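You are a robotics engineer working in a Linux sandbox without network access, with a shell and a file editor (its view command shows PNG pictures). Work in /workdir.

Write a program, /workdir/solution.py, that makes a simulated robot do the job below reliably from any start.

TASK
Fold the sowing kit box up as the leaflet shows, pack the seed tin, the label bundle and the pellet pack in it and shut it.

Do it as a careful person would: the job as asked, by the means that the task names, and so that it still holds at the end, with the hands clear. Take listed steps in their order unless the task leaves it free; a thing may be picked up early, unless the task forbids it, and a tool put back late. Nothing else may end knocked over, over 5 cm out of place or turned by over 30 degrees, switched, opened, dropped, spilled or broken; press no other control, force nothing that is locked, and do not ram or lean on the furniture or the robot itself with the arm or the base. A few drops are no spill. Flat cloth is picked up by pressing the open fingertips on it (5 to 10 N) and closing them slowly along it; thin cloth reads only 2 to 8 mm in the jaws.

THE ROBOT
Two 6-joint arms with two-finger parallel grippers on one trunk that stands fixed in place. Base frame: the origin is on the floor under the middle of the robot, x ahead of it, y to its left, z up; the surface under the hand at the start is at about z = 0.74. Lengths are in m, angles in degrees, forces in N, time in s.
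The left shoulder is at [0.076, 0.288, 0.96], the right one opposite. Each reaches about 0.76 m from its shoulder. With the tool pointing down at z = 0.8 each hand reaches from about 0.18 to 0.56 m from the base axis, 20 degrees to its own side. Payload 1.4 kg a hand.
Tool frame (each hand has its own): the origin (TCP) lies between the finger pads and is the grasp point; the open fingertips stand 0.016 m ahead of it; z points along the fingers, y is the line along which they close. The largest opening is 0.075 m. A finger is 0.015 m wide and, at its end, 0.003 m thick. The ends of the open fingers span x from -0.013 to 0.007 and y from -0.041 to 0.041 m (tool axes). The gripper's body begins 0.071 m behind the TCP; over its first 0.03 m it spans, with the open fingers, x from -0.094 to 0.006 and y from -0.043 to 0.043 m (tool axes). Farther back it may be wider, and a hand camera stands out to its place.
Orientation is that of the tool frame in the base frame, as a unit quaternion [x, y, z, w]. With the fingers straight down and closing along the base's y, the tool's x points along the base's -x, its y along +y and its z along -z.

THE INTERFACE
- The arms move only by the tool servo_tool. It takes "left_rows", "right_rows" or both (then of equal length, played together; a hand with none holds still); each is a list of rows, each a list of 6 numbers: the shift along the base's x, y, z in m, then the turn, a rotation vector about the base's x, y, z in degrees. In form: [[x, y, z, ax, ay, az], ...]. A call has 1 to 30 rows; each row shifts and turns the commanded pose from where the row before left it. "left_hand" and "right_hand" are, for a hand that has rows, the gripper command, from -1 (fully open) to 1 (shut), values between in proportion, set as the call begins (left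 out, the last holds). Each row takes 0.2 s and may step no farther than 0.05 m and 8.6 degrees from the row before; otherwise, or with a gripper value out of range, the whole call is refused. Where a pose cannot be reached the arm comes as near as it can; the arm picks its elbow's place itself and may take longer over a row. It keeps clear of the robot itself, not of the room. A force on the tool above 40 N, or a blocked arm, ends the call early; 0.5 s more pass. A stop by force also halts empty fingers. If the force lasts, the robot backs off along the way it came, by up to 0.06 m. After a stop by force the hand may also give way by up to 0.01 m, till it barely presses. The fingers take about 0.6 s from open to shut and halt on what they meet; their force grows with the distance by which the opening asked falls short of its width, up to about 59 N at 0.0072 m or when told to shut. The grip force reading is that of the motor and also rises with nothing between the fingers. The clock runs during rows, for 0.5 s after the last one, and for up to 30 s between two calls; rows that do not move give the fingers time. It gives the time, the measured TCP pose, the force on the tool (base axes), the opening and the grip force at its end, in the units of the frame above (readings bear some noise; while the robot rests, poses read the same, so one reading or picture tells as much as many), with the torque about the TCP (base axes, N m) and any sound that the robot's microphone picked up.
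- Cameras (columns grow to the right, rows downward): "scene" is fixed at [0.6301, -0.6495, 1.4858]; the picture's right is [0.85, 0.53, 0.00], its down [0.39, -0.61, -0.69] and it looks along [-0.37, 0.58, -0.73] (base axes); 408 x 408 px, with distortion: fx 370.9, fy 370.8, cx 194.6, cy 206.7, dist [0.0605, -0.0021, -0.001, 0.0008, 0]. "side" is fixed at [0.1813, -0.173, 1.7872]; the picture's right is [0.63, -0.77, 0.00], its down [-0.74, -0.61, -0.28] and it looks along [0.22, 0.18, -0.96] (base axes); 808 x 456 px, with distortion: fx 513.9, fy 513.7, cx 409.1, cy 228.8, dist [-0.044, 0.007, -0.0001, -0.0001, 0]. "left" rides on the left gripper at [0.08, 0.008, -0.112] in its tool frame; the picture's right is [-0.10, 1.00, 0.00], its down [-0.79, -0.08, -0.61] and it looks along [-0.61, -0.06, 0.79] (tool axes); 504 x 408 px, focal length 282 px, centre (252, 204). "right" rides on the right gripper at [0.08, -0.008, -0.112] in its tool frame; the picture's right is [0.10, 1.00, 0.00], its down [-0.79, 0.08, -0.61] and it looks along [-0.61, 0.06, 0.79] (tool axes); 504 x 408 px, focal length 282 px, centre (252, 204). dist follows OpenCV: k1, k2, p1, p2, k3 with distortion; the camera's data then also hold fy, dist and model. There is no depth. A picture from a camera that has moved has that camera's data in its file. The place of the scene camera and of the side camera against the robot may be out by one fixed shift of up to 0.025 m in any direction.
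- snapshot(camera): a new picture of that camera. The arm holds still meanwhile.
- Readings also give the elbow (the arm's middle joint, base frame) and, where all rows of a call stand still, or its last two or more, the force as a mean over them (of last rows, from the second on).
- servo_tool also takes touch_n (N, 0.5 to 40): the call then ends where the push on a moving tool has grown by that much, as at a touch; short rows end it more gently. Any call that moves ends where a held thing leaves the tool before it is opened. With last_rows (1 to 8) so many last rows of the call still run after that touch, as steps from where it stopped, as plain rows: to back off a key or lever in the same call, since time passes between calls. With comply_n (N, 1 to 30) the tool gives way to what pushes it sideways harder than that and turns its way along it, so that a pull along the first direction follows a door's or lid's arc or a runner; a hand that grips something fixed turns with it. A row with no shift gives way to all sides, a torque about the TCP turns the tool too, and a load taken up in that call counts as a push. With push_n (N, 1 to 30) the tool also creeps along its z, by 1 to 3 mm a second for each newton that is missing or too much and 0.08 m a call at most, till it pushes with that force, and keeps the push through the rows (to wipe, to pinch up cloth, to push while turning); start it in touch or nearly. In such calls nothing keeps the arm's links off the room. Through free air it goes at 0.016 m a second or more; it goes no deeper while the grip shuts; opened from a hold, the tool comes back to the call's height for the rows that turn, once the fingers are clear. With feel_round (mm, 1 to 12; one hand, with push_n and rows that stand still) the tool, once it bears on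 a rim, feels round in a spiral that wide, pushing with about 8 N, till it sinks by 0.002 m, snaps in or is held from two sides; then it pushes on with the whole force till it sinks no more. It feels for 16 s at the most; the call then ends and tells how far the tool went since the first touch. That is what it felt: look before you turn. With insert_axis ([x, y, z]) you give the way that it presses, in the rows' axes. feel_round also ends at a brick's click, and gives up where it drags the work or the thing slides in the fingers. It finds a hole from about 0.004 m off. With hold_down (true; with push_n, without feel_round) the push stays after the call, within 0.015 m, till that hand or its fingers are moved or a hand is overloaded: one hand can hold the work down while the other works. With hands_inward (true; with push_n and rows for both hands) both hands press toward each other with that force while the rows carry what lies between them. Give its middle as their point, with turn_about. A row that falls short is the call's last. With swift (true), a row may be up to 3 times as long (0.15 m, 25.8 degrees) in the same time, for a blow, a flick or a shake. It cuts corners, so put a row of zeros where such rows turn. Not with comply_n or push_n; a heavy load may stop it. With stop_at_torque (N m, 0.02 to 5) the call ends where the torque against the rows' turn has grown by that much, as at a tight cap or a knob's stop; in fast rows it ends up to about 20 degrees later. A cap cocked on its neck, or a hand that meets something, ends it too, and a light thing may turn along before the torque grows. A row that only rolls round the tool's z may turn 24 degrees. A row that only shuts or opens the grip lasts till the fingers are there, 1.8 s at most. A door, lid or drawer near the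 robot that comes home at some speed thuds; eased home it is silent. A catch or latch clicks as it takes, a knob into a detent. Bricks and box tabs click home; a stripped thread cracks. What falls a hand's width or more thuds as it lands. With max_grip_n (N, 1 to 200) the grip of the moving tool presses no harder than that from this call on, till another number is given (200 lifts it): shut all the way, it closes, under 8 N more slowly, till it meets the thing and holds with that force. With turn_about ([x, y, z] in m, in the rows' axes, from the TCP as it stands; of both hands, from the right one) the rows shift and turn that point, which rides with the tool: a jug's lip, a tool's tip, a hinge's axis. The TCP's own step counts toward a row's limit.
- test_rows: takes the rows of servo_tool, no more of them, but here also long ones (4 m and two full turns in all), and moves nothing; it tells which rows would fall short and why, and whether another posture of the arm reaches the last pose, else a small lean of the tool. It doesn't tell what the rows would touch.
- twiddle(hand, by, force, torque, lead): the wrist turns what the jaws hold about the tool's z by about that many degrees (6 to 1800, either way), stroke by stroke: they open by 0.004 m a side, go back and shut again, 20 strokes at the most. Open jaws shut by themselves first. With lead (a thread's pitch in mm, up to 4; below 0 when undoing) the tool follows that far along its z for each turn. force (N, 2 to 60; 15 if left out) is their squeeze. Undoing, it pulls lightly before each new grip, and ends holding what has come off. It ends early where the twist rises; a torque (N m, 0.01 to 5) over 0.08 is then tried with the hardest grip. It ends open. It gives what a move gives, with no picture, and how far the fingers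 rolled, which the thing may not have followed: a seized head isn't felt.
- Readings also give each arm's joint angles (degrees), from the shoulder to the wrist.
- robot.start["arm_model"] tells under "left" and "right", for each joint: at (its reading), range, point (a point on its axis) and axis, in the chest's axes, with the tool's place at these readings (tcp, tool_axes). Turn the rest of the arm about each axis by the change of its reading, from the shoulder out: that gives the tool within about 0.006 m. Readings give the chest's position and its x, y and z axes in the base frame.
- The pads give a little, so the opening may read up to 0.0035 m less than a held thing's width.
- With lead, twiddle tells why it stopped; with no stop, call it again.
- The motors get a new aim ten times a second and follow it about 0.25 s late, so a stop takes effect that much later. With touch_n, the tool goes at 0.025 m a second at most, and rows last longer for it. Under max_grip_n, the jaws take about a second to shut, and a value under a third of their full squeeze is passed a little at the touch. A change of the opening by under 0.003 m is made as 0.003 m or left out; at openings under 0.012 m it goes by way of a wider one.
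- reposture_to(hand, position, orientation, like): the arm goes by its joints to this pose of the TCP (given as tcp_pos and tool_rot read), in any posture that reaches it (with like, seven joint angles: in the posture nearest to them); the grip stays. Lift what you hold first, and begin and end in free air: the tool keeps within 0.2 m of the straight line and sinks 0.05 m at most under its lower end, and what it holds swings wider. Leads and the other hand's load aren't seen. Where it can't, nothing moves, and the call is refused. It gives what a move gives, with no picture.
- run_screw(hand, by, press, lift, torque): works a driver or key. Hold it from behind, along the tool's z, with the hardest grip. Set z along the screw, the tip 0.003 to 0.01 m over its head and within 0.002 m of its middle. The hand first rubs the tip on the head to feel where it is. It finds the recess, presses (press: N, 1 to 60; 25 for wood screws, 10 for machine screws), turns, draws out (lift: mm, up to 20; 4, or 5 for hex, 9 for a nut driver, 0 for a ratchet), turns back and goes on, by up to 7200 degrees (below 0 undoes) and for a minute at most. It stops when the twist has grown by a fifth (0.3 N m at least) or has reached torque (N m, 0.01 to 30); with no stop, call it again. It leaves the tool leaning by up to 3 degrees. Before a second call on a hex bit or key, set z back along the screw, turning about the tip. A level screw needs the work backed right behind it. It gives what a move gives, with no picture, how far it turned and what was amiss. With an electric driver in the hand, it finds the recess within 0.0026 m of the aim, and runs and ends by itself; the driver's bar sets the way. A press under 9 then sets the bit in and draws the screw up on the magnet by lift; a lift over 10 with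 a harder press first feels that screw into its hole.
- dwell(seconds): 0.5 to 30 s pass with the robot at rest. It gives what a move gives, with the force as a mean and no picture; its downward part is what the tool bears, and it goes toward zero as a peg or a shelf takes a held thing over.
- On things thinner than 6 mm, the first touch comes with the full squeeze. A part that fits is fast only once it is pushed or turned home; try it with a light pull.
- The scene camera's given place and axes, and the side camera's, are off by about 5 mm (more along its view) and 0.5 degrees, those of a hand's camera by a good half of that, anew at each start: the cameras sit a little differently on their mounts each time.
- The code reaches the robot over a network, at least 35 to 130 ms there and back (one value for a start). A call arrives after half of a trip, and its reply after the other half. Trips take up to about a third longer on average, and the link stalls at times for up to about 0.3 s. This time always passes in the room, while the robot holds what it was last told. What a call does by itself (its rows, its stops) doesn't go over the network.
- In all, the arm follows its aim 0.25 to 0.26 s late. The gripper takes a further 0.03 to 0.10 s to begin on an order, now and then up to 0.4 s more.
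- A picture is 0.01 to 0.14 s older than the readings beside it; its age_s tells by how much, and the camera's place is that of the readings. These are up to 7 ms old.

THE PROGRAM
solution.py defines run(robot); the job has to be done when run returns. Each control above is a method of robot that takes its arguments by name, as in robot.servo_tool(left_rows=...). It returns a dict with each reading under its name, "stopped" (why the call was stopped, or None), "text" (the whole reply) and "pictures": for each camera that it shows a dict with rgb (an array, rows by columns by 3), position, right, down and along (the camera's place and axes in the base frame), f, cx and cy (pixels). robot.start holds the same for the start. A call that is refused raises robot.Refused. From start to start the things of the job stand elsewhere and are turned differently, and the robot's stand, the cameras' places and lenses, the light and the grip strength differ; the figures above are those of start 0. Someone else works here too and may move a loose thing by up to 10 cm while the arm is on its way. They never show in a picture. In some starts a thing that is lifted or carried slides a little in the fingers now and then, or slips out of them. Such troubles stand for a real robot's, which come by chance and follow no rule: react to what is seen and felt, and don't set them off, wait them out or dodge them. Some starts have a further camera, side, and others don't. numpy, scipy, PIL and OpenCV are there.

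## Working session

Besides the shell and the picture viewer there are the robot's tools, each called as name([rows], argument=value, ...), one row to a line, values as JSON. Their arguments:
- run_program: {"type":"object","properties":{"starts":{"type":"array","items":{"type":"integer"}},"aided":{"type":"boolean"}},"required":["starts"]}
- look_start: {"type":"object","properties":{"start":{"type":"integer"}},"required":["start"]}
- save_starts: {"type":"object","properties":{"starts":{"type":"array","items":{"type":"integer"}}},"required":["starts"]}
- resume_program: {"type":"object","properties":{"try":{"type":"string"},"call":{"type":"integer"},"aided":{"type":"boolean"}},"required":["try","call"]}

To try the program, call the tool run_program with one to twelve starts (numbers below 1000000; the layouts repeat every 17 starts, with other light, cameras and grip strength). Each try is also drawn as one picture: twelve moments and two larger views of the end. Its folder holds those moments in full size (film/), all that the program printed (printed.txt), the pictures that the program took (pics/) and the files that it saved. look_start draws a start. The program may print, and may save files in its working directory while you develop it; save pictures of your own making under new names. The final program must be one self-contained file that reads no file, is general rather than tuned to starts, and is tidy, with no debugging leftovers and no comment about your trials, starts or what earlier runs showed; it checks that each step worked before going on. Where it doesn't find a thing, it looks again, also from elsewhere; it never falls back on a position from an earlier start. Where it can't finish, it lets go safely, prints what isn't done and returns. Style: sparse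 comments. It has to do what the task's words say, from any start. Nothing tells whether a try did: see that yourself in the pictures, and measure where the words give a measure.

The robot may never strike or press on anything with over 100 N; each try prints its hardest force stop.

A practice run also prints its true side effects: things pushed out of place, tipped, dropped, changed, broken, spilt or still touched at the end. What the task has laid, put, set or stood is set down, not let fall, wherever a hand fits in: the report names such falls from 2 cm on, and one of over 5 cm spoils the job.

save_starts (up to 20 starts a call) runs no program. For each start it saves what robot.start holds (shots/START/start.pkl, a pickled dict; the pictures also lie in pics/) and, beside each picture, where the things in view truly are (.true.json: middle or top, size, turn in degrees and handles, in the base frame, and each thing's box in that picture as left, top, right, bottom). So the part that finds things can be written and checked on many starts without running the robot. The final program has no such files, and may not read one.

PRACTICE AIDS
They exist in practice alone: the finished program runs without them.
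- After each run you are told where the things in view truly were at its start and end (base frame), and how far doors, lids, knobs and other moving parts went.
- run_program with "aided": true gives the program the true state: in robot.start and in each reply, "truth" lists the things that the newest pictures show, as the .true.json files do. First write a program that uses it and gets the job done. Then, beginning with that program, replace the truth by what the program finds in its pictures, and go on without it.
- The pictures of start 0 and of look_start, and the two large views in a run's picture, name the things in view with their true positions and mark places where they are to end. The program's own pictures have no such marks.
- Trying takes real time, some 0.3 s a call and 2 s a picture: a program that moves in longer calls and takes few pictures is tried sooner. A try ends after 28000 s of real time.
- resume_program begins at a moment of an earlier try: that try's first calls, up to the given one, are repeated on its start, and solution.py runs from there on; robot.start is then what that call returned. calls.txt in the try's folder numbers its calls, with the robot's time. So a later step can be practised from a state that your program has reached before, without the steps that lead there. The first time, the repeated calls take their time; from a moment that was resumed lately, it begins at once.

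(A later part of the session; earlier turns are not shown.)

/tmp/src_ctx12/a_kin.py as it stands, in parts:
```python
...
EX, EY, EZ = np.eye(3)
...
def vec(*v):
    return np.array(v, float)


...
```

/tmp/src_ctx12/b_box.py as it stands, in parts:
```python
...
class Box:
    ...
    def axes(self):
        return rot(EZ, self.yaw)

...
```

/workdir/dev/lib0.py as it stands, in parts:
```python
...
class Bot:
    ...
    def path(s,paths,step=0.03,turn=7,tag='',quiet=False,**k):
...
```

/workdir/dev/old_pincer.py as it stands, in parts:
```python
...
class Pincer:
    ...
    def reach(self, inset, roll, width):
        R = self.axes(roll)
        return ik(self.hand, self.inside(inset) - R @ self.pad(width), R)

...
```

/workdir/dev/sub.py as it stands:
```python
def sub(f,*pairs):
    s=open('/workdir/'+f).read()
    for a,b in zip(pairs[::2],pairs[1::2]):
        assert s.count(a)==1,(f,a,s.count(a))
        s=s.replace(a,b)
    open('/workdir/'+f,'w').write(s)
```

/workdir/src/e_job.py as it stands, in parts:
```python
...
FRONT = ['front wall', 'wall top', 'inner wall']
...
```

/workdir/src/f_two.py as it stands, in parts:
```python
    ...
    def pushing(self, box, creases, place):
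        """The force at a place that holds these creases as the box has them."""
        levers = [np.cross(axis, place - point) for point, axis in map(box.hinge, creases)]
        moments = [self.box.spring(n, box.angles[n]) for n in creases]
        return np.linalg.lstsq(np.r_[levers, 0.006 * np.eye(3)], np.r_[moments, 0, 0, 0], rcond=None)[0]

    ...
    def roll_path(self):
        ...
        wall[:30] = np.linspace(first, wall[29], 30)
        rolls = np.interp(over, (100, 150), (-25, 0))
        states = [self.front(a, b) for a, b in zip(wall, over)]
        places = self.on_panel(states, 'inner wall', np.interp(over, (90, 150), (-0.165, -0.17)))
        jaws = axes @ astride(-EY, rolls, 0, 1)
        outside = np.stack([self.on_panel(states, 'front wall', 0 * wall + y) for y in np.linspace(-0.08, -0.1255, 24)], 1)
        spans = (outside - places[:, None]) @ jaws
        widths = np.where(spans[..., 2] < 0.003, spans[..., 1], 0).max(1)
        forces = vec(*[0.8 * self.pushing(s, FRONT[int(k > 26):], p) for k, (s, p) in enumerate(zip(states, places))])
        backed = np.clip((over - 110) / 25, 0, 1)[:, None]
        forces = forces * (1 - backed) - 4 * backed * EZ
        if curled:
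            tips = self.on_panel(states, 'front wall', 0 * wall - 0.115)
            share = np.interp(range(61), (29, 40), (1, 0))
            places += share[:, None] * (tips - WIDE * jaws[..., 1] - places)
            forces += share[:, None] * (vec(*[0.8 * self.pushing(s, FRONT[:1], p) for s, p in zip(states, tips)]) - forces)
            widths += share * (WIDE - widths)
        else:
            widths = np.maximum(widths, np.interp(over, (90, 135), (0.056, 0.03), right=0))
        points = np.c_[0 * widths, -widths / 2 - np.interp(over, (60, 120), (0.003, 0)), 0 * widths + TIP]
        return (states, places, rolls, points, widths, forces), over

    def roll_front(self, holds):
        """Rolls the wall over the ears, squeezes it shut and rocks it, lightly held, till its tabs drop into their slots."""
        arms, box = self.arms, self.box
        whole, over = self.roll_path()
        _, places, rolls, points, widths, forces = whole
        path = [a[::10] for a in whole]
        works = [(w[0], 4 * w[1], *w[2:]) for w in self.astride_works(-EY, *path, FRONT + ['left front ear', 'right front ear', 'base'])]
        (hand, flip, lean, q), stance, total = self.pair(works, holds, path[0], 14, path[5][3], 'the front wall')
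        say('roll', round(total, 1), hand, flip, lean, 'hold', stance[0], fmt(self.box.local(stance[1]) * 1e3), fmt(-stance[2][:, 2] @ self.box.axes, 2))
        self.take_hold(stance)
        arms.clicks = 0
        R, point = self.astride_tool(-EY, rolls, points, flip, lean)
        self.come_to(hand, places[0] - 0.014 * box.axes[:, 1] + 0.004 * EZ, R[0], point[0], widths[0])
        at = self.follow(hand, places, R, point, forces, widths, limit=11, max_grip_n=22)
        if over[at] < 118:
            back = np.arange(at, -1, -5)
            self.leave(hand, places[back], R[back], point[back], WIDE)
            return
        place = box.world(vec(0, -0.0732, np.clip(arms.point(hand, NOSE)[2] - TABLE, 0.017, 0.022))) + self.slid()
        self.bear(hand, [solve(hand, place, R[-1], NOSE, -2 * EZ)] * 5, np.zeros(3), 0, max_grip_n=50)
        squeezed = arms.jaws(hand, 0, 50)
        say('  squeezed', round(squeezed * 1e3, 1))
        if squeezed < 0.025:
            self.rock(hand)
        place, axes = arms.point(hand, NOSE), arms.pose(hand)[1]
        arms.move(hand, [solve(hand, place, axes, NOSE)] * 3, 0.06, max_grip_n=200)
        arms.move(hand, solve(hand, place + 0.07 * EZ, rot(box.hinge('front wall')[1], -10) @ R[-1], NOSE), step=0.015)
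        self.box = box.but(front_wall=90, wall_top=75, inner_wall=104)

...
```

```bash
cd /workdir && for r in 070 071; do cut -c1-150 runs/${r}_*/out.txt | grep -v '^      err' | head -70; done
```

```text
STEP roll the front wall over the ears 1
roll 13.8 right -1 0 hold left [-0.0 40.0 3.0] [-0.34 0.37 0.87]
#517 R[-32 -333 239] w50 f[-2 0 -0]
#518 L[18 22 73] w0 f[1 0 -1] LBE=71 RBE=75 box 367 -30 1.2
#519 L[17 23 11] w0 f[-0 -1 -0] 
#520 L[20 20 12] w0 f[2 -1 -1] 
#521 L[17 23 6] w0 f[2 -3 -6] 
#522 L[15 26 3] w0 f[1 -1 -16] 
#523 R[20 -189 122] w56 f[1 0 0] 
#524 R[20 -190 61] w56 f[1 -1 -0] 
#525 L[16 25 4] w0 f[0 -2 -16] R[19 -173 56] w56 f[1 0 1] 
#526 L[15 26 3] w0 f[0 1 -15] R[18 -165 62] w56 f[2 -1 0] 
#527 L[16 27 3] w0 f[0 0 -15] R[20 -155 72] w56 f[-1 1 1] 
#528 L[16 27 3] w0 f[-0 1 -16] R[20 -142 77] w56 f[1 -0 0] 
#529 L[16 26 3] w0 f[-0 0 -15] R[21 -128 79] w56 f[-2 -0 1] 
#530 L[16 26 3] w0 f[1 1 -15] R[19 -115 74] w56 f[2 1 -0] 
#531 L[15 26 3] w0 f[1 0 -15] R[19 -107 68] w56 f[0 1 -0] 
#532 L[15 26 3] w0 f[-1 1 -15] R[17 -114 53] w56 f[-0 -1 -0] 
#533 L[15 26 3] w0 f[1 0 -14] R[14 -116 30] w49 f[-0 1 1] 
#534 L[15 25 3] w0 f[-1 -1 -16] R[17 -92 15] w0 f[0 1 0] WT=72
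#535 R[17 -92 15] w0 f[-0 -0 0] 
#536 R[17 -92 15] w0 f[0 1 0] 
  squeezed 0.0
#537 R[17 -92 15] w0 f[-0 -0 0] 
#538 R[17 -92 15] w0 f[1 -1 0] 
#539 L[15 25 3] w0 f[0 -0 -15] R[17 -94 8] w0 f[0 1 -2] IW=107
#540 L[15 25 3] w0 f[-0 0 -15] R[17 -100 5] w0 f[1 3 -4] FW=89 WT=44 IW=67
#541 L[15 25 3] w0 f[1 -0 -14] R[17 -103 7] w0 f[1 3 -6] FW=90
#542 L[15 25 3] w0 f[0 -0 -15] R[17 -106 10] w0 f[1 4 -6] 
#543 L[15 25 3] w0 f[1 -1 -15] R[16 -109 13] w0 f[0 4 -7] WT=48
#544 L[14 25 3] w0 f[-0 0 -17] R[16 -111 16] w0 f[1 5 -5] WT=51 IW=66 the right forearm leant on something, up to 5 N: 
#545 R[16 -115 19] w6 f[0 5 -8] FW=91 WT=54 the right forearm leant on something, up to 7 N: 
#546 R[16 -139 41] w60 f[1 6 -6] WT=60
#547 R[16 -112 84] w60 f[-0 -0 -0] FW=52 WT=43 LS=87 RS=88
#548 L[10 30 68] w0 f[-2 2 0] 
#549 L[-51 113 232] w0 f[1 -0 0] 
#551 R[-50 -135 236] w0 f[-1 -1 -0] LFE=85 RFE=86
LOOK #552 t953 cpu1.4 box 368 -57 2.0 err 0.5 -26.8 0.7 FW=52(+68) WT=43(-7) IW=66(+58) LS=87(-2) LFE=85(-2) LBE=71(+12) RS=88(+3) RFE=86 RBE=75 bundl
STEP roll the front wall over the ears 2
roll 12.7 right -1 0 hold left [-30.0 40.0 3.0] [0.01 0.67 0.74]
#553 R[-10 -348 239] w0 f[-1 0 -0] 
#554 L[-29 41 73] w0 f[0 -1 0] 
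#555 L[-30 40 11] w0 f[-0 2 -0] 
#556 L[-30 38 12] w0 f[1 -0 -1] 
#557 L[-27 36 14] w0 f[1 0 -0] 
#558 L[-29 39 6] w0 f[-0 -2 -6] 
#559 L[-29 41 3] w0 f[-1 -1 -18] 
#560 R[1 -78 106] w75 f[-0 -0 -0] 
#561 R[1 -78 47] w75 f[1 -0 -1] 
#562 R[1 -79 46] w75 f[-1 1 -0] 
#563 L[-29 41 4] w0 f[1 -0 -16] R[1 -65 43] w75 f[1 2 -0] FW=56 LFE=86 RFE=87
#564 L[-29 41 4] w0 f[1 0 -14] R[0 -54 49] w75 f[-1 1 0] FW=71 LS=86 LFE=87 RFE=88
#565 L[-29 41 4] w0 f[-0 0 -16] R[-0 -43 52] w75 f[1 3 1] FW=88 LFE=89 RFE=89
#566 L[-29 41 4] w0 f[-0 -1 -14] R[-0 -56 47] w65 f[-3 1 0] FW=74 LFE=88 RFE=88
#567 L[-30 41 4] w0 f[-0 -1 -15] R[-3 -73 39] w54 f[1 1 0] FW=62 LFE=86 RFE=87
#568 L[-29 41 4] w0 f[-1 -1 -16] R[-4 -73 34] w47 f[3 4 -9] FW=63 WT=28 IW=90 LS=88 LFE=87
#569 L[-29 40 4] w0 f[1 -2 -14] R[-4 -73 32] w47 f[-1 5 -13] FW=64 IW=93 LS=90 LFE=88 RS=90 RFE=88
#570 L[-29 40 4] w0 f[1 -4 -14] R[-3 -72 32] w47 f[-2 7 -15] FW=65 IW=94 LFE=90 RFE=90
#571 L[-29 40 4] w0 f[-1 -4 -16] R[-4 -72 32] w47 f[2 6 -13] RFE=89
#572 L[-29 41 3] w0 f[0 0 -16] R[-3 -74 32] w46 f[-0 0 -8] WT=24 IW=97 LFE=88 RFE=88
#573 R[-3 -74 32] w46 f[-1 0 -9] IW=98
#574 R[-3 -74 32] w46 f[-1 1 -9] 
  squeezed 46.2
#575 R[-3 -73 32] w60 f[-1 -0 -0] FW=57 WT=34 IW=67 LS=87 LFE=86
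#576 R[-3 -71 98] w60 f[1 1 -0] FW=52 IW=66 LFE=85 RFE=87
#577 L[-37 46 69] w0 f[1 -1 -0] 
#578 L[-68 135 232] w0 f[0 1 0] 
#580 R[-65 -112 236] w0 f[-0 -1 0] 
LOOK #581 t999 cpu1.1 box 368 -60 1.9 err 0.6 -30.2 0.7 FW=52(+57) WT=34(+20) IW=66(+38) LS=87 LFE=85 LBE=71 RS=90(-2) RFE=87 RBE=75 bundle[14 -10]-1
STOPPED
STEP roll the front wall over the ears 1
roll 15.4 right -1 0 hold left [-30.0 40.0 3.0] [-0.50 0.03 0.87]
#588 R[-101 -328 231] w0 f[-2 0 -1]
#589 L[-25 40 74] w0 f[-0 1 1] 
#590 L[-23 36 17] w0 f[-0 0 -1] 
#591 L[-28 42 6] w0 f[1 -2 -3] 
#592 L[-31 44 3] w0 f[-1 1 -12] 
#593 R[1 -176 114] w56 f[0 -1 -0] 
#594 R[2 -176 56] w56 f[-2 0 -0] 
#595 R[-0 -175 57] w56 f[-1 0 0] 
#596 R[-1 -173 58] w56 f[-0 -1 0] 
#597 L[-32 43 3] w0 f[-0 0 -12] R[2 -161 53] w56 f[-0 0 -1] 
#598 L[-32 43 3] w0 f[-0 -1 -13] R[-0 -151 59] w56 f[-1 0 1] FW=49 LFE=82 RFE=83
#599 L[-32 44 3] w0 f[-0 1 -12] R[-1 -145 67] w56 f[2 1 -0] FW=54 LFE=83 RS=84
#600 L[-31 44 3] w0 f[-0 2 -11] R[0 -134 73] w56 f[-0 1 1] FW=61 LS=83 LFE=84 RFE=84 box 444 -44 3.8
#601 L[-32 44 3] w0 f[-0 1 -12] R[2 -121 79] w56 f[-1 1 1] FW=70 WT=2 IW=22 LFE=86 RS=83 RFE=86
#602 L[-33 42 3] w0 f[-0 0 -12] R[2 -103 79] w55 f[2 2 -1] FW=78 WT=4 IW=26 LFE=88 RFE=88
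#603 L[-32 43 3] w0 f[-1 1 -12] R[3 -92 76] w56 f[-1 1 -2] FW=84 IW=28 LFE=89 RFE=89
#604 L[-32 43 3] w0 f[-1 -0 -13] R[2 -93 59] w56 f[3 1 -4] FW=89 WT=6 IW=31 LFE=90 RFE=90
#605 L[-32 44 3] w0 f[-0 1 -12] R[2 -90 58] w56 f[2 3 -4] FW=91 WT=8 IW=33 LFE=91 RFE=91
#606 L[-31 43 3] w0 f[-2 0 -12] R[2 -88 58] w55 f[-2 3 -3] WT=10 IW=35
#607 L[-31 42 4] w0 f[-2 1 -12] R[2 -86 53] w56 f[0 1 -6] WT=13 IW=44
#608 L[-32 41 3] w0 f[1 -1 -17] R[2 -79 47] w52 f[-0 2 -8] WT=29 IW=48 LFE=96 RFE=96
#609 L[-33 41 3] w0 f[-1 -1 -13] R[2 -74 43] w45 f[-1 3 -9] WT=48 IW=47 LFE=98 RFE=97
#610 L[-33 42 3] w0 f[-0 1 -13] R[2 -71 45] w40 f[1 5 -10] WT=50 IW=48 LFE=96 RFE=96
#611 L[-32 41 4] w0 f[-1 -1 -12] R[2 -70 44] w40 f[-1 5 -11] WT=51 LS=84 RS=84
#612 L[-32 40 4] w0 f[-0 -2 -12] R[2 -70 44] w41 f[0 5 -10] 
#613 L[-32 43 3] w0 f[-1 0 -12] R[-1 -160 106] w75 f[-0 -0 2] FW=52 WT=26 IW=25 LFE=82 RFE=82
#614 L[-34 45 73] w0 f[0 -1 1] 
#615 L[-58 101 254] w0 f[1 0 1] 
#617 R[-74 -148 246] w0 f[-0 -1 -0] 
LOOK #618 t1137 cpu1.1 box 445 -44 3.9 err 0.9 -0.2 0.1 FW=52(+2) WT=26(-18) IW=25(+18) LS=84 LFE=82 LBE=71 RS=84(+2) RFE=82 RBE=78
STEP roll the front wall over the ears 2
roll 14.1 right -1 0 hold left [-30.0 40.0 3.0] [-0.50 0.03 0.87]
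#619 R[-100 -329 231] w0 f[-0 1 -1] 
#620 L[-23 39 81] w0 f[-1 -0 0] 
#621 L[-24 38 17] w0 f[0 -1 -1] 
#622 L[-28 44 6] w0 f[1 -0 -4] 
#623 L[-32 45 3] w0 f[-0 -0 -13] 
#624 R[1 -149 123] w56 f[0 -0 0] 
#625 R[2 -149 65] w56 f[2 -1 -0] 
#626 R[-0 -147 65] w56 f[-1 0 1] 
#627 L[-32 44 3] w0 f[-1 1 -12] R[1 -135 58] w56 f[-0 0 -1] 
#628 L[-32 45 3] w0 f[-1 1 -12] R[-2 -126 63] w56 f[-0 1 1] FW=54 LFE=83 RS=83 RFE=83
#629 L[-33 45 3] w0 f[-1 -0 -10] R[-1 -116 69] w56 f[1 -0 -0] FW=60 LS=83 LFE=84 RFE=84
#630 L[-32 46 3] w0 f[-0 2 -10] R[0 -107 72] w56 f[1 0 -0] FW=66 LFE=85 RS=82 RFE=85
#631 L[-32 45 3] w0 f[0 2 -11] R[3 -94 76] w56 f[2 -0 0] FW=72 WT=27 LFE=86 RFE=86
#632 L[-33 44 3] w0 f[-1 1 -12] R[3 -87 70] w56 f[-1 -0 -2] WT=33 IW=31
#633 L[-33 45 3] w0 f[-0 0 -13] R[3 -81 62] w56 f[0 1 -2] WT=40 IW=36
#634 L[-32 45 3] w0 f[-1 0 -12] R[2 -119 41] w56 f[-1 -1 -4] FW=26 WT=62 IW=59 LS=84 LFE=80 RS=83 RFE=80
#635 L[-32 46 3] w0 f[-1 1 -10] R[-5 -90 73] w56 f[2 1 -0] FW=64 WT=36 IW=33 LS=82 LFE=84 RS=81 RFE=84
#636 L[-32 46 3] w0 f[-2 3 -10] R[-0 -77 70] w56 f[0 1 -1] FW=53 WT=30 IW=28 LFE=82 RFE=81 box 444 -44 3.9
#637 L[-33 45 3] w0 f[-1 1 -11] R[-2 -123 34] w56 f[-1 -0 -0] FW=43 WT=27 IW=26 LFE=80 RFE=80
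#638 L[-32 46 3] w0 f[-1 0 -11] R[1 -92 84] w56 f[2 -0 -1] LFE=79
#639 L[-32 46 3] w0 f[-1 2 -11] R[5 -79 81] w56 f[2 1 0] FW=47 WT=30 IW=28 LFE=80
#640 L[-33 45 3] w0 f[-2 0 -12] R[6 -80 64] w56 f[-1 0 1] FW=49 WT=32 IW=30
#641 L[-32 45 3] w0 f[-0 1 -13] R[-8 -126 27] w56 f[-1 0 -1] FW=42 WT=27 IW=26 LFE=79
#642 L[-32 46 3] w0 f[-1 2 -9] R[2 -91 85] w56 f[-2 -0 -1] 
#643 L[-32 46 3] w0 f[-1 2 -11] R[4 -75 79] w56 f[1 1 -1] FW=50 WT=31 IW=29 LFE=80
#644 L[-33 45 3] w0 f[-1 -0 -14] R[-5 -121 32] w56 f[-1 -1 0] FW=44 WT=28 IW=27 LFE=79
#645 L[-31 46 3] w0 f[0 1 -11] R[2 -94 86] w56 f[2 -0 -0] 
#646 L[-31 47 3] w0 f[-1 2 -12] R[4 -80 81] w56 f[1 0 -0] FW=47 WT=29 IW=28
#647 L[-33 45 3] w0 f[0 0 -13] R[5 -81 67] w56 f[-1 1 -2] FW=46 WT=33 IW=30
#648 L[-32 45 3] w0 f[-1 1 -12] R[-8 -123 29] w56 f[1 1 -1] FW=42 WT=27 IW=26
#649 L[-32 46 3] w0 f[-1 2 -11] R[4 -93 82] w56 f[1 -1 0] 
#650 L[-32 46 3] w0 f[-2 2 -11] R[3 -81 78] w56 f[0 1 -0] FW=46 WT=30 IW=28
#651 L[-33 45 3] w0 f[-1 1 -12] R[4 -79 69] w56 f[1 1 -1] FW=48 WT=32 IW=30 LFE=80
#652 L[-33 44 3] w0 f[-1 -1 -12] R[-8 -124 29] w56 f[1 -1 -1] FW=42 WT=27 IW=26 LFE=79
#653 L[-31 47 3] w0 f[0 1 -11] R[-1 -94 82] w56 f[-1 0 1] 
#654 L[-32 45 3] w0 f[-0 2 -11] R[5 -78 79] w56 f[0 1 -1] FW=48 WT=30 IW=28 LFE=80
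```

```bash
cd /workdir && sed -n '/#416/,/#433/p' runs/069_start0/out.txt | cut -c1-150; echo; sed -n '/#596/,/#613/p' runs/071_start4/out.txt | cut -c1-150
```

```text
#416 R[-1 -175 63] w56 f[-1 -1 -1] 
#417 L[-3 41 4] w0 f[-0 0 -14] R[-1 -160 58] w56 f[-0 -1 -1] 
      err 0 0 [-0 1 -0] slid [-0 0 0] ff [-0.0 1.0 -0.8] felt [-0.2 1.0 -1.0]
#418 L[-3 41 4] w0 f[-0 -2 -14] R[-3 -152 62] w56 f[1 0 0] FW=50 LFE=85 RFE=89
      err 4 4 [2 0 2] slid [-0 -0 0] ff [0.0 0.6 0.1] felt [-0.2 0.0 0.7]
#419 L[-3 42 3] w0 f[1 0 -15] R[-3 -143 69] w56 f[1 1 1] FW=57 LFE=86
      err 8 8 [0 0 -1] slid [-0 0 0] ff [-0.0 0.4 1.1] felt [0.1 0.0 0.8]
#420 L[-2 43 3] w0 f[1 -1 -14] R[-2 -132 74] w56 f[1 -0 -1] FW=64 WT=2 LFE=87
      err 12 13 [1 -1 -3] slid [1 2 0] ff [-0.0 0.5 2.1] felt [0.1 0.2 0.9]
#421 L[-3 42 3] w0 f[0 -1 -14] R[0 -117 79] w56 f[-1 1 1] FW=72 IW=22 LFE=88
      err 17 19 [-2 -4 -6] slid [-0 0 0] ff [0.0 0.9 3.3] felt [0.2 1.1 0.2]
#422 L[-3 41 4] w0 f[0 -1 -14] R[0 -100 78] w56 f[-0 1 -1] FW=81 WT=4 IW=26
      err 22 23 [-2 -4 -4] slid [-0 -0 0] ff [0.0 1.9 1.9] felt [0.1 1.7 -1.7]
#423 L[-2 41 4] w0 f[-0 -1 -14] R[0 -88 72] w56 f[-0 1 -2] FW=87 WT=5 IW=29 LFE=89 RFE=90
      err 26 26 [-1 -2 -3] slid [0 -1 0] ff [-0.0 2.4 0.4] felt [-0.3 1.8 -3.1]
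#424 L[-2 41 4] w0 f[1 -1 -14] R[-1 -94 58] w56 f[-0 1 -3] FW=90 WT=6 IW=31 LFE=90
      err 29 27 [-0 13 9] slid [0 -1 0] ff [0.0 -0.1 -2.9] felt [-0.4 1.7 -5.0]
#425 L[-2 41 4] w0 f[0 -1 -14] R[-1 -91 57] w56 f[0 2 -3] WT=9 IW=33
      err 30 36 [0 12 9] slid [0 -0 0] ff [0.0 -0.4 -3.4] felt [-0.4 3.1 -4.6]
#426 L[-2 40 4] w0 f[-0 -3 -15] R[-1 -86 48] w56 f[0 2 -8] WT=22 IW=48
      err 42 41 [-0 10 0] slid [1 -1 0] ff [-0.0 -4.4 -4.6] felt [-0.6 2.9 -8.4]
#427 L[-2 40 4] w0 f[0 -2 -14] R[-1 -78 40] w48 f[-0 2 -6] FW=91 WT=52 IW=47 LFE=92
      err 46 47 [0 7 2] slid [1 -1 0] ff [-0.0 -5.3 -3.8] felt [-0.7 2.1 -7.4]
#428 L[-2 40 4] w0 f[-1 -1 -14] R[-2 -61 35] w38 f[-1 1 -5] FW=90 WT=70 IW=43 LS=88 LFE=91
      err 51 51 [1 -6 2] slid [1 -1 0] ff [-0.0 -3.4 -3.2] felt [-1.1 1.0 -4.5]
#429 L[-1 42 4] w0 f[1 -0 -15] R[-2 -60 33] w33 f[0 3 -6] WT=76 IW=47
      err 55 53 [2 -5 -3] slid [2 0 0] ff [-0.0 -0.3 -3.9] felt [-0.9 3.1 -6.5]
#430 L[-2 40 4] w0 f[1 -2 -13] R[-2 -61 27] w31 f[-1 2 -5] WT=88 IW=46 LS=89
      err 57 56 [2 -6 -0] slid [1 -1 0] ff [0.0 0.0 -4.0] felt [-0.5 2.9 -6.3]
#431 L[-2 40 4] w0 f[2 -1 -14] R[-2 -63 20] w28 f[1 1 -7] WT=97 IW=48 LS=90 LFE=90
      err 60 59 [2 -6 2] slid [0 -1 0] ff [0.0 0.0 -4.0] felt [-0.3 1.3 -5.1]
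#432 L[-2 41 4] w0 f[-0 -1 -15] R[-1 -65 20] w26 f[0 -0 -4] WT=98 IW=50
      err 60 60 [1 -3 2] slid [1 -1 0] ff [0.0 0.0 -4.0] felt [-0.2 0.7 -4.0]
#433 L[-3 42 3] w0 f[-1 -1 -14] R[-2 -71 20] w16 f[2 1 -2] FW=89 WT=81 IW=85

#596 R[-1 -173 58] w56 f[-0 -1 0] 
#597 L[-32 43 3] w0 f[-0 0 -12] R[2 -161 53] w56 f[-0 0 -1] 
      err 0 0 [-1 2 5] slid [-0 -1 0] ff [0.0 1.0 -0.8] felt [0.6 0.3 -0.7]
#598 L[-32 43 3] w0 f[-0 -1 -13] R[-0 -151 59] w56 f[-1 0 1] FW=49 LFE=82 RFE=83
      err 4 3 [1 -1 4] slid [-1 -1 0] ff [-0.0 0.6 0.1] felt [0.6 -1.4 1.3]
#599 L[-32 44 3] w0 f[-0 1 -12] R[-1 -145 67] w56 f[2 1 -0] FW=54 LFE=83 RS=84
      err 7 7 [3 1 -0] slid [-0 0 0] ff [0.0 0.5 0.8] felt [1.0 -1.2 1.5]
#600 L[-31 44 3] w0 f[-0 2 -11] R[0 -134 73] w56 f[-0 1 1] FW=61 LS=83 LFE=84 RFE=84 box 444 -44 3.8
      err 11 12 [1 -1 -2] slid [-0 0 0] ff [0.0 0.5 1.8] felt [1.0 -1.1 1.7]
#601 L[-32 44 3] w0 f[-0 1 -12] R[2 -121 79] w56 f[-1 1 1] FW=70 WT=2 IW=22 LFE=86 RS=83 RFE=86
      err 16 18 [-0 -3 -5] slid [-0 -0 0] ff [-0.0 0.8 3.0] felt [0.9 -0.7 1.7]
#602 L[-33 42 3] w0 f[-0 0 -12] R[2 -103 79] w55 f[2 2 -1] FW=78 WT=4 IW=26 LFE=88 RFE=88
      err 21 22 [-2 -6 -5] slid [-1 -1 0] ff [0.0 1.7 2.3] felt [0.6 -0.4 0.7]
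#603 L[-32 43 3] w0 f[-1 1 -12] R[3 -92 76] w56 f[-1 1 -2] FW=84 IW=28 LFE=89 RFE=89
      err 25 25 [-2 -1 -5] slid [-1 -0 0] ff [-0.0 2.3 0.7] felt [0.6 0.6 -1.8]
#604 L[-32 43 3] w0 f[-1 -0 -13] R[2 -93 59] w56 f[3 1 -4] FW=89 WT=6 IW=31 LFE=90 RFE=90
      err 28 27 [-2 10 9] slid [-1 -1 0] ff [-0.0 0.3 -2.6] felt [0.3 -0.1 -3.0]
#605 L[-32 44 3] w0 f[-0 1 -12] R[2 -90 58] w56 f[2 3 -4] FW=91 WT=8 IW=33 LFE=91 RFE=91
      err 30 27 [-1 12 7] slid [-0 0 0] ff [0.0 -0.4 -3.3] felt [0.1 0.7 -3.4]
#606 L[-31 43 3] w0 f[-2 0 -12] R[2 -88 58] w55 f[-2 3 -3] WT=10 IW=35
      err 30 35 [-1 9 7] slid [-0 -1 0] ff [0.0 -0.4 -3.3] felt [0.1 2.1 -2.7]
#607 L[-31 42 4] w0 f[-2 1 -12] R[2 -86 53] w56 f[0 1 -6] WT=13 IW=44
      err 41 39 [-0 9 -4] slid [0 -2 0] ff [0.0 -4.2 -4.8] felt [0.4 1.8 -6.9]
#608 L[-32 41 3] w0 f[1 -1 -17] R[2 -79 47] w52 f[-0 2 -8] WT=29 IW=48 LFE=96 RFE=96
      err 44 42 [-2 6 -3] slid [-1 -3 0] ff [0.0 -4.9 -4.3] felt [0.6 2.2 -7.6]
#609 L[-33 41 3] w0 f[-1 -1 -13] R[2 -74 43] w45 f[-1 3 -9] WT=48 IW=47 LFE=98 RFE=97
      err 47 46 [-2 4 -2] slid [-1 -2 0] ff [-0.0 -5.5 -3.6] felt [0.2 1.4 -7.6]
#610 L[-33 42 3] w0 f[-0 1 -13] R[2 -71 45] w40 f[1 5 -10] WT=50 IW=48 LFE=96 RFE=96
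      err 50 46 [-1 3 -7] slid [-1 -2 0] ff [0.0 -4.1 -3.2] felt [0.1 3.3 -9.5]
#611 L[-32 41 4] w0 f[-1 -1 -12] R[2 -70 44] w40 f[-1 5 -11] WT=51 LS=84 RS=84
      err 50 47 [-1 1 -7] slid [-1 -3 0] ff [0.0 -4.1 -3.2] felt [-0.1 4.3 -11.4]
#612 L[-32 40 4] w0 f[-0 -2 -12] R[2 -70 44] w41 f[0 5 -10] 
      err 50 47 [-1 1 -6] slid [-1 -3 0] ff [0.0 -4.1 -3.2] felt [-0.1 4.0 -11.1]
#613 L[-32 43 3] w0 f[-1 0 -12] R[-1 -160 106] w75 f[-0 -0 2] FW=52 WT=26 IW=25 LFE=82 RFE=82
```

```bash
cd /workdir && python - <<'E'
import sys; sys.path.insert(0,'dev')
from sub import sub
sub('src/f_two.py',"""        forces = vec(*[0.8 * self.pushing(s, FRONT[int(k > 26):], p) for k, (s, p) in enumerate(zip(states, places))])
        backed = np.clip((over - 110) / 25, 0, 1)[:, None]
        forces = forces * (1 - backed) - 4 * backed * EZ
""","""        inward = np.interp(range(61), (0, 29, 60), (0.5, 5 if curled else 2.2, 2.5))
        press = np.interp(over - over[0], (0, 15, 60), (0, 2.5, 7)) * np.interp(over, (120, 150), (1, 0.6))
        forces = np.c_[0 * over, inward, -press] @ axes.T
""","""            forces += share[:, None] * (vec(*[0.8 * self.pushing(s, FRONT[:1], p) for s, p in zip(states, tips)]) - forces)
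""","",
"limit=11, max_grip_n=22)\n        if over[at] < 118:","limit=18, max_grip_n=22)\n        if over[at] < 108:",
"        if squeezed < 0.025:\n","        if 0.004 < squeezed < 0.025:\n")
E
./mk 'OPT.update(until="lift the .*wing|fold the .*wing", limit=2)' - 068_start0:409 063_start0:457 063_start4:587 065_start0:524 071_start4:618 070_start0:581 | tail -3
```

```text
(no output)
```

resume_program(try="063_start4", call=587, aided=true)

```text
start 4: the program ran to its end; ended at 1224 s after 90 calls; force stops 0; side effects: none; picture: runs/072_start4/film.png
truly, at the start (base frame, m): sowing kit box middle [0.396, 0.126, 0.741], turned -4.0 degrees; seed tin middle [0.64, -0.06, 0.75], turned 154.0 degrees; sowing kit box inside top [0.396, 0.128, 0.743], turned -4.0 degrees; label bundle middle [0.54, -0.19, 0.749], turned 154.0 degrees; pellet pack middle [0.535, -0.094, 0.75], turned -54.0 degrees; sowing kit box left side middle [0.29, 0.133, 0.741], turned to -0.0 degrees (shut 90.0, open 0.0); sowing kit box inner wall middle [0.385, -0.029, 0.741], turned to 0.0 degrees (shut 90.0, open 0.0); sowing kit box left back ear middle [0.297, 0.233, 0.741], turned to 0.0 degrees (shut 90.0, open 0.0); sowing kit box wall top middle [0.387, -0.002, 0.741], turned to -0.0 degrees (shut 90.0, open 0.0); sowing kit box left front ear middle [0.283, 0.031, 0.741], turned to -0.0 degrees (shut 90.0, open 0.0); sowing kit box back wall middle [0.402, 0.227, 0.741], turned to -0.0 degrees (shut 90.0, open 0.0); sowing kit box front wall middle [0.389, 0.025, 0.741], turned to -0.0 degrees (shut 90.0, open 0.0); sowing kit box left lid wing middle [0.314, 0.331, 0.741], turned to 0.0 degrees (shut 90.0, open 0.0); sowing kit box right front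 ear middle [0.494, 0.017, 0.741], turned to -0.0 degrees (shut 90.0, open 0.0); sowing kit box lid middle [0.409, 0.322, 0.741], turned to 0.0 degrees (shut 90.0, open 0.0); sowing kit box right side middle [0.501, 0.119, 0.741], turned to -0.0 degrees (shut 90.0, open 0.0)
truly, at the end (base frame, m): sowing kit box middle [0.445, -0.041, 0.741], turned 4.0 degrees; seed tin middle [0.64, -0.06, 0.75], turned 154.0 degrees; sowing kit box inside top [0.445, -0.039, 0.743], turned 4.0 degrees; label bundle middle [0.498, -0.28, 0.749], turned -180.0 degrees; pellet pack middle [0.377, -0.316, 0.75], turned -90.0 degrees; sowing kit box inner wall middle [0.451, -0.124, 0.793], turned to 74.8 degrees (shut 90.0, open 0.0); sowing kit box wall top middle [0.453, -0.147, 0.783], turned to 36.0 degrees (shut 90.0, open 0.0); sowing kit box left back ear middle [0.382, 0.036, 0.766], turned to 70.7 degrees (shut 90.0, open 0.0); sowing kit box left front ear middle [0.398, -0.12, 0.766], turned to 86.0 degrees (shut 90.0, open 0.0); sowing kit box front wall middle [0.452, -0.132, 0.761], turned to 52.0 degrees (shut 90.0, open 0.0); sowing kit box left lid wing middle [0.334, 0.15, 0.742], turned to 0.2 degrees (shut 90.0, open 0.0); sowing kit box back wall middle [0.437, 0.059, 0.742], turned to 0.1 degrees (shut 90.0, open 0.0); sowing kit box right back ear middle [0.496, 0.042, 0.768], turned to 78.1 degrees (shut 90.0, open 0.0); sowing kit box left side middle [0.363, -0.047, 0.766], turned to 88.2 degrees (shut 90.0, open 0.0); sowing kit box lid middle [0.43, 0.155, 0.742], turned to -0.1 degrees (shut 90.0, open 0.0); sowing kit box right front ear middle [0.505, -0.113, 0.768], turned to 83.8 degrees (shut 90.0, open 0.0)
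truly, parts that move: sowing kit box left side turns from 90 (shut) to 0 (open) degrees: -0 at the start, -0 to 88.2 on the way, 88.2 at the end; sowing kit box inner wall turns from 90 (shut) to 0 (open) degrees: 0 at the start, 0 to 126.5 on the way, 74.8 at the end; sowing kit box left back ear turns from 90 (shut) to 0 (open) degrees: 0 at the start, 0 to 70.8 on the way, 70.7 at the end; sowing kit box wall top turns from 90 (shut) to 0 (open) degrees: -0 at the start, -0 to 64.4 on the way, 36 at the end; sowing kit box left front ear turns from 90 (shut) to 0 (open) degrees: -0 at the start, -0 to 91.3 on the way, 86 at the end; sowing kit box back wall turns from 90 (shut) to 0 (open) degrees: -0 at the start, -0 to 1.6 on the way, 0.1 at the end; sowing kit box front wall turns from 90 (shut) to 0 (open) degrees: -0 at the start, -0 to 90.7 on the way, 52 at the end; sowing kit box left lid wing turns from 90 (shut) to 0 (open) degrees: 0 at the start, 0 to 0.2 on the way, 0.2 at the end
```

resume_program(try="065_start0", call=524, aided=true)

```text
start 0: the program ran to its end; ended at 1030 s after 77 calls; force stops 0; side effects: none; picture: runs/073_start0/film.png
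truly, at the start (base frame, m): sowing kit box middle [0.406, 0.093, 0.741], turned 16.0 degrees; seed tin middle [0.613, -0.158, 0.75], turned 118.0 degrees; sowing kit box inside top [0.406, 0.094, 0.743], turned 16.0 degrees; label bundle middle [0.431, -0.2, 0.749], turned -17.0 degrees; pellet pack middle [0.342, -0.332, 0.75], turned -178.0 degrees; sowing kit box left side middle [0.305, 0.063, 0.741], turned to -0.0 degrees (shut 90.0, open 0.0); sowing kit box left back ear middle [0.277, 0.159, 0.741], turned to 0.0 degrees (shut 90.0, open 0.0); sowing kit box left front ear middle [0.334, -0.036, 0.741], turned to -0.0 degrees (shut 90.0, open 0.0); sowing kit box back wall middle [0.378, 0.189, 0.741], turned to -0.0 degrees (shut 90.0, open 0.0); sowing kit box front wall middle [0.435, -0.004, 0.741], turned to -0.0 degrees (shut 90.0, open 0.0); sowing kit box wall top middle [0.442, -0.03, 0.741], turned to -0.0 degrees (shut 90.0, open 0.0); sowing kit box inner wall middle [0.45, -0.056, 0.741], turned to 0.0 degrees (shut 90.0, open 0.0); sowing kit box right side middle [0.508, 0.122, 0.741], turned to -0.0 degrees (shut 90.0, open 0.0); sowing kit box left lid wing middle [0.258, 0.257, 0.741], turned to 0.0 degrees (shut 90.0, open 0.0); sowing kit box lid middle [0.351, 0.281, 0.741], turned to 0.0 degrees (shut 90.0, open 0.0); sowing kit box right back ear middle [0.479, 0.218, 0.741], turned to 0.0 degrees (shut 90.0, open 0.0)
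truly, at the end (base frame, m): sowing kit box middle [0.386, -0.046, 0.741], turned 3.0 degrees; seed tin middle [0.613, -0.158, 0.75], turned 118.0 degrees; sowing kit box inside top [0.386, -0.044, 0.743], turned 3.0 degrees; label bundle middle [0.447, -0.276, 0.749], turned 0.0 degrees; pellet pack middle [0.342, -0.332, 0.75], turned -178.0 degrees; sowing kit box inner wall middle [0.39, -0.129, 0.792], turned to 72.0 degrees (shut 90.0, open 0.0); sowing kit box wall top middle [0.391, -0.152, 0.783], turned to 40.7 degrees (shut 90.0, open 0.0); sowing kit box left back ear middle [0.326, 0.029, 0.767], turned to 81.6 degrees (shut 90.0, open 0.0); sowing kit box left front ear middle [0.335, -0.124, 0.767], turned to 84.3 degrees (shut 90.0, open 0.0); sowing kit box front wall middle [0.39, -0.137, 0.761], turned to 51.9 degrees (shut 90.0, open 0.0); sowing kit box left lid wing middle [0.282, 0.149, 0.742], turned to 0.2 degrees (shut 90.0, open 0.0); sowing kit box back wall middle [0.382, 0.055, 0.741], turned to -0.0 degrees (shut 90.0, open 0.0); sowing kit box lid middle [0.377, 0.15, 0.741], turned to 0.0 degrees (shut 90.0, open 0.0); sowing kit box right back ear middle [0.439, 0.037, 0.766], turned to 75.5 degrees (shut 90.0, open 0.0); sowing kit box left side middle [0.303, -0.049, 0.766], turned to 86.0 degrees (shut 90.0, open 0.0); sowing kit box right front ear middle [0.443, -0.119, 0.766], turned to 86.0 degrees (shut 90.0, open 0.0)
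truly, parts that move: sowing kit box left side turns from 90 (shut) to 0 (open) degrees: -0 at the start, -0 to 88.5 on the way, 86 at the end; sowing kit box left back ear turns from 90 (shut) to 0 (open) degrees: 0 at the start, 0 to 83 on the way, 81.6 at the end; sowing kit box left front ear turns from 90 (shut) to 0 (open) degrees: -0 at the start, -0 to 90 on the way, 84.3 at the end; sowing kit box back wall turns from 90 (shut) to 0 (open) degrees: -0 at the start, -0 to 1.5 on the way, -0 at the end; sowing kit box front wall turns from 90 (shut) to 0 (open) degrees: -0 at the start, -0 to 90.6 on the way, 51.9 at the end; sowing kit box wall top turns from 90 (shut) to 0 (open) degrees: -0 at the start, -0 to 71.9 on the way, 40.7 at the end; sowing kit box inner wall turns from 90 (shut) to 0 (open) degrees: 0 at the start, 0 to 120.9 on the way, 72 at the end; sowing kit box right side turns from 90 (shut) to 0 (open) degrees: -0 at the start, -0 to 88.5 on the way, 88.3 at the end
```

```bash
cd /workdir && cat > ./rl <<'E'
#!/bin/bash
# compact log: the working hand only
for r in "$@"; do for f in runs/${r}*/out.txt; do echo "== $f"; grep -v '^      err' $f | sed -E 's/ L\[[^]]*\] w[0-9]+ f\[[^]]*\] R/ R/; s/right hand out of reach.*/OOR/; s/the (left|right) forearm leant.*/LEANT/' | cut -c1-${W:-130}; done; done
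E
chmod +x rl; ./rl 072 073 | head -130
```

```text
== runs/072_start4/out.txt
STEP roll the front wall over the ears 1
roll 15.4 right -1 0 hold left [-30.0 40.0 3.0] [-0.50 0.03 0.87]
#588 R[-101 -328 231] w0 f[-2 0 -1]
#589 L[-25 40 74] w0 f[-0 1 1] 
#590 L[-23 36 17] w0 f[-0 0 -1] 
#591 L[-28 42 6] w0 f[1 -2 -3] 
#592 L[-31 44 3] w0 f[1 -0 -13] 
#593 R[3 -176 114] w56 f[2 -1 -0] 
#594 R[2 -176 57] w56 f[1 -0 -1] 
#595 R[0 -174 57] w56 f[0 -0 0] 
#596 R[0 -159 53] w56 f[1 -1 -0] 
#597 R[0 -152 59] w56 f[-2 0 -0] FW=48 LFE=82 box 444 -44 3.8
#598 R[0 -145 66] w56 f[-3 0 1] FW=54 LFE=83 RS=84 RFE=83
#599 R[-0 -136 68] w56 f[2 0 -1] FW=60 LS=83 LFE=84 RFE=84
#600 R[1 -128 73] w56 f[-3 0 1] FW=66 WT=2 LFE=85 RS=83 RFE=85
#601 R[1 -118 75] w56 f[-1 1 0] FW=71 IW=23 LFE=86 RFE=86
#602 R[2 -109 75] w56 f[-2 2 -1] FW=76 WT=3 IW=25 LFE=87 RFE=87
#603 R[2 -98 73] w56 f[-1 1 -2] FW=83 WT=4 LFE=88 RFE=88
#604 R[2 -87 69] w56 f[3 1 -2] FW=90 WT=5 IW=29 LFE=90 RFE=90
#605 R[2 -79 65] w56 f[-3 1 -3] FW=91 WT=9 IW=37 LFE=91 RFE=91
#606 R[2 -75 58] w56 f[2 2 -4] WT=13 IW=47
#607 R[2 -73 50] w56 f[-0 1 -6] WT=15 IW=59
#608 R[2 -69 42] w50 f[-1 1 -5] WT=16 IW=80
#609 R[1 -66 37] w42 f[-1 1 -4] WT=15 IW=101
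#610 R[0 -60 33] w34 f[1 1 -4] FW=90 WT=13 IW=112 LFE=90 RFE=90
#611 R[0 -60 35] w31 f[1 -0 -0] WT=14 IW=115 LS=84 RS=84 box 445 -44 3.9 stopped in row 1 (right hand): the held thing left the to
#612 R[1 -61 33] w30 f[-0 0 -4] IW=117 box 444 -43 3.9
#613 R[2 -63 32] w30 f[0 -0 -4] IW=119 LS=85
#614 R[2 -64 31] w28 f[1 -0 -6] WT=13 IW=121 RS=85
#615 R[3 -65 30] w28 f[-1 -2 -7] WT=14 IW=122
#616 R[1 -62 33] w28 f[1 -0 -0] IW=123 box 445 -43 3.9 stopped in row 1 (right hand): the held thing left the tool; the commanded 
#617 R[2 -65 24] w27 f[0 -1 -8] WT=17 IW=126 LS=86 RS=86
#618 R[1 -65 23] w27 f[0 -1 -6] WT=18
#619 R[1 -66 21] w27 f[1 -2 -6] WT=20
#620 R[3 -73 22] w10 f[-3 -1 -2] FW=91 WT=51 IW=125 LS=87 RS=87
#621 R[2 -74 21] w8 f[-1 -1 -1] WT=57 IW=122 LS=88 RS=88
#622 R[2 -74 21] w8 f[-0 -2 -3] 
  squeezed 8.2
#623 R[2 -74 21] w8 f[-1 -2 -3] WT=58
#624 R[2 -74 21] w8 f[0 -1 -4] 
#625 R[1 -72 21] w9 f[2 2 -4] WT=59 IW=120
#626 R[1 -72 20] w10 f[0 2 -9] WT=60
#627 R[1 -74 20] w12 f[-1 3 -8] FW=90 IW=119 box 445 -42 3.9
#628 R[1 -74 20] w14 f[2 4 -10] WT=61 IW=118
#629 R[1 -75 20] w17 f[-1 2 -9] WT=62
#630 R[1 -75 20] w19 f[1 4 -8] FW=91
#631 R[4 -77 17] w24 f[-5 -2 -8] FW=90 WT=59 IW=120
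#632 R[5 -82 20] w60 f[-1 -1 -2] FW=88 WT=48 IW=108 RFE=89
#633 R[5 -80 82] w60 f[0 0 0] FW=52 WT=35 IW=75 LFE=86 RS=85 RFE=84
#634 L[-40 48 66] w0 f[0 -1 1]  box 444 -42 4.0
#635 L[-64 131 230] w0 f[-0 -0 1] 
#637 R[-72 -124 236] w0 f[-1 -1 -1]  box 444 -42 4.1
LOOK #638 t1164 cpu1.2 box 446 -43 4.1 err 1.7 -1.1 0.1 FW=52 WT=35(-23) IW=75(+21) LS=88(-2) LFE=86(-4) LBE=71 RS=85 RFE=84 RBE=7
STEP roll the front wall over the ears 2
roll 10.9 right -1 0 hold left [-30.0 40.0 3.0] [0.05 0.67 0.74]
#639 R[-100 -335 235] w0 f[-1 -1 -1]  box 444 -42 3.9
#640 L[-34 40 72] w0 f[1 0 0]  box 444 -42 4.0
#641 L[-34 39 10] w0 f[-1 1 -1] 
#642 L[-32 37 12] w0 f[0 -1 -1] 
#643 L[-30 34 14] w0 f[1 -1 1] 
#644 L[-33 36 7] w0 f[0 -2 -5] 
#645 L[-34 39 3] w0 f[-0 -1 -16] 
#646 R[2 -84 105] w75 f[-2 -1 -0] 
#647 R[5 -84 46] w75 f[-0 -1 1] 
#648 R[1 -84 43] w75 f[-0 -0 0] 
#649 R[3 -69 43] w75 f[-1 0 0] 
#650 R[1 -61 44] w75 f[-0 2 -0] FW=59 RFE=85
#651 R[1 -54 44] w56 f[3 4 -1] FW=81 LFE=89 RS=84 RFE=88
#652 R[1 -57 42] w48 f[2 2 -2] FW=82
#653 R[1 -59 40] w44 f[1 2 -1] FW=83 WT=36 IW=78
#654 R[1 -61 38] w40 f[0 1 -2] IW=81 RFE=89
#655 R[1 -62 36] w36 f[1 1 -1] FW=85 WT=37 IW=87 RS=85
#656 R[2 -64 33] w36 f[1 -0 -1] WT=38 IW=90 RS=86
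#657 R[3 -66 26] w29 f[-1 -1 -0] FW=87 WT=44 IW=100 RS=87
#658 R[3 -67 20] w28 f[-1 -1 -1] FW=88 WT=47 IW=106 RS=88
#659 R[3 -74 17] w8 f[-2 -1 -1] FW=91 WT=57 IW=122 LFE=90 RFE=90
#660 R[3 -74 17] w8 f[-2 -2 -1] 
#661 R[3 -74 17] w8 f[-1 -1 -2] WT=58
  squeezed 8.2
#662 R[3 -74 17] w8 f[-1 -1 -1] IW=121
#663 R[3 -74 17] w8 f[-1 -1 -2] 
#664 R[3 -72 16] w9 f[0 1 -4] FW=90 WT=60 IW=120
#665 R[2 -72 16] w10 f[0 3 -6] WT=61 IW=119
#666 R[1 -73 15] w13 f[0 5 -9] WT=62 IW=118 box 445 -42 4.1
#667 R[1 -74 17] w15 f[1 5 -7] FW=91 WT=63 IW=117 BW=1 box 445 -42 4.1 tilt1
#668 R[2 -75 18] w18 f[1 4 -8] WT=64 IW=116
#669 R[2 -75 19] w21 f[-1 4 -9] IW=115 BW=2 box 445 -42 4.2 tilt1
#670 R[5 -79 11] w25 f[0 3 -7] WT=57 IW=122 BW=0 box 445 -41 4.3
#671 R[4 -89 21] w60 f[0 1 -4] FW=90 WT=55 IW=119
#672 R[5 -80 76] w60 f[-3 -2 0] FW=52 WT=36 IW=75 LFE=86 RS=85 RFE=84
#673 L[-43 43 68] w0 f[-1 -0 1]  box 445 -41 4.2
#674 L[-63 133 232] w0 f[-1 -0 0] 
#676 R[-72 -120 235] w0 f[-1 1 -0] 
LOOK #677 t1224 cpu1.3 box 446 -42 4.7 err 1.4 -0.7 0.5 FW=52 WT=36(-14) IW=75(+11) LS=88(-3) LFE=86 LBE=71 RS=85 RFE=84 RBE=78
STOPPED
== runs/073_start0/out.txt
STEP roll the front wall over the ears 1
roll 12.5 right -1 0 hold left [-0.0 40.0 3.0] [-0.34 0.37 0.87]
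#525 R[-33 -331 241] w0 f[-1 1 0]
#526 L[0 42 72] w0 f[-0 -1 0]  box 386 -48 1.9
#527 L[-0 42 11] w0 f[-1 -0 -0] 
#528 L[2 39 11] w0 f[0 -0 1] 
#529 L[4 36 14] w0 f[0 -0 -1] 
#530 L[1 39 6] w0 f[1 -2 -5] 
#531 L[-1 41 4] w0 f[1 -0 -18] 
#532 R[0 -83 108] w75 f[-0 1 0] 
#533 R[1 -82 49] w75 f[-1 -0 -1] 
#534 R[-0 -69 45] w75 f[1 -1 0] FW=53
#535 R[-0 -57 49] w75 f[-1 1 -1] FW=67 LS=86 LFE=87
#536 R[-0 -43 53] w75 f[1 2 1] FW=88 LFE=89
#537 R[-0 -49 50] w66 f[2 2 0] FW=86 RS=87 box 386 -48 2.0
#538 R[-0 -55 48] w59 f[0 1 -1] FW=81 LFE=88
#539 R[-0 -60 42] w51 f[3 2 -0] FW=78
#540 R[-0 -63 40] w46 f[-1 -0 -0] FW=76 IW=80
#541 R[-0 -64 37] w37 f[-1 2 0] FW=80 WT=40 IW=81 LS=87
#542 R[-0 -64 30] w33 f[2 2 -2] FW=84 WT=45 IW=88 LS=88 LFE=89 RS=88
#543 R[1 -66 24] w28 f[-0 -0 -2] FW=87 WT=50 IW=97
#544 R[0 -66 22] w28 f[2 1 -3] IW=99
#545 R[1 -74 20] w8 f[0 -2 -3] FW=91 WT=58 IW=121 LFE=90
#546 R[1 -74 20] w8 f[0 -1 -2] 
#547 R[1 -74 20] w8 f[-0 0 -1] 
  squeezed 8.1
#548 R[1 -74 20] w8 f[-0 -1 -3] WT=59
#549 R[1 -74 20] w8 f[-1 -0 -3] 
#550 R[-0 -74 20] w9 f[1 4 -2] FW=90 WT=61 IW=118
#551 R[0 -74 19] w11 f[0 5 -6] WT=66 IW=114
#552 R[-0 -76 19] w13 f[2 6 -8] FW=91 WT=70 IW=110 box 386 -47 2.0
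#553 R[0 -77 19] w16 f[1 5 -8] WT=71 IW=109
#554 R[-0 -78 19] w18 f[2 4 -8] 
```

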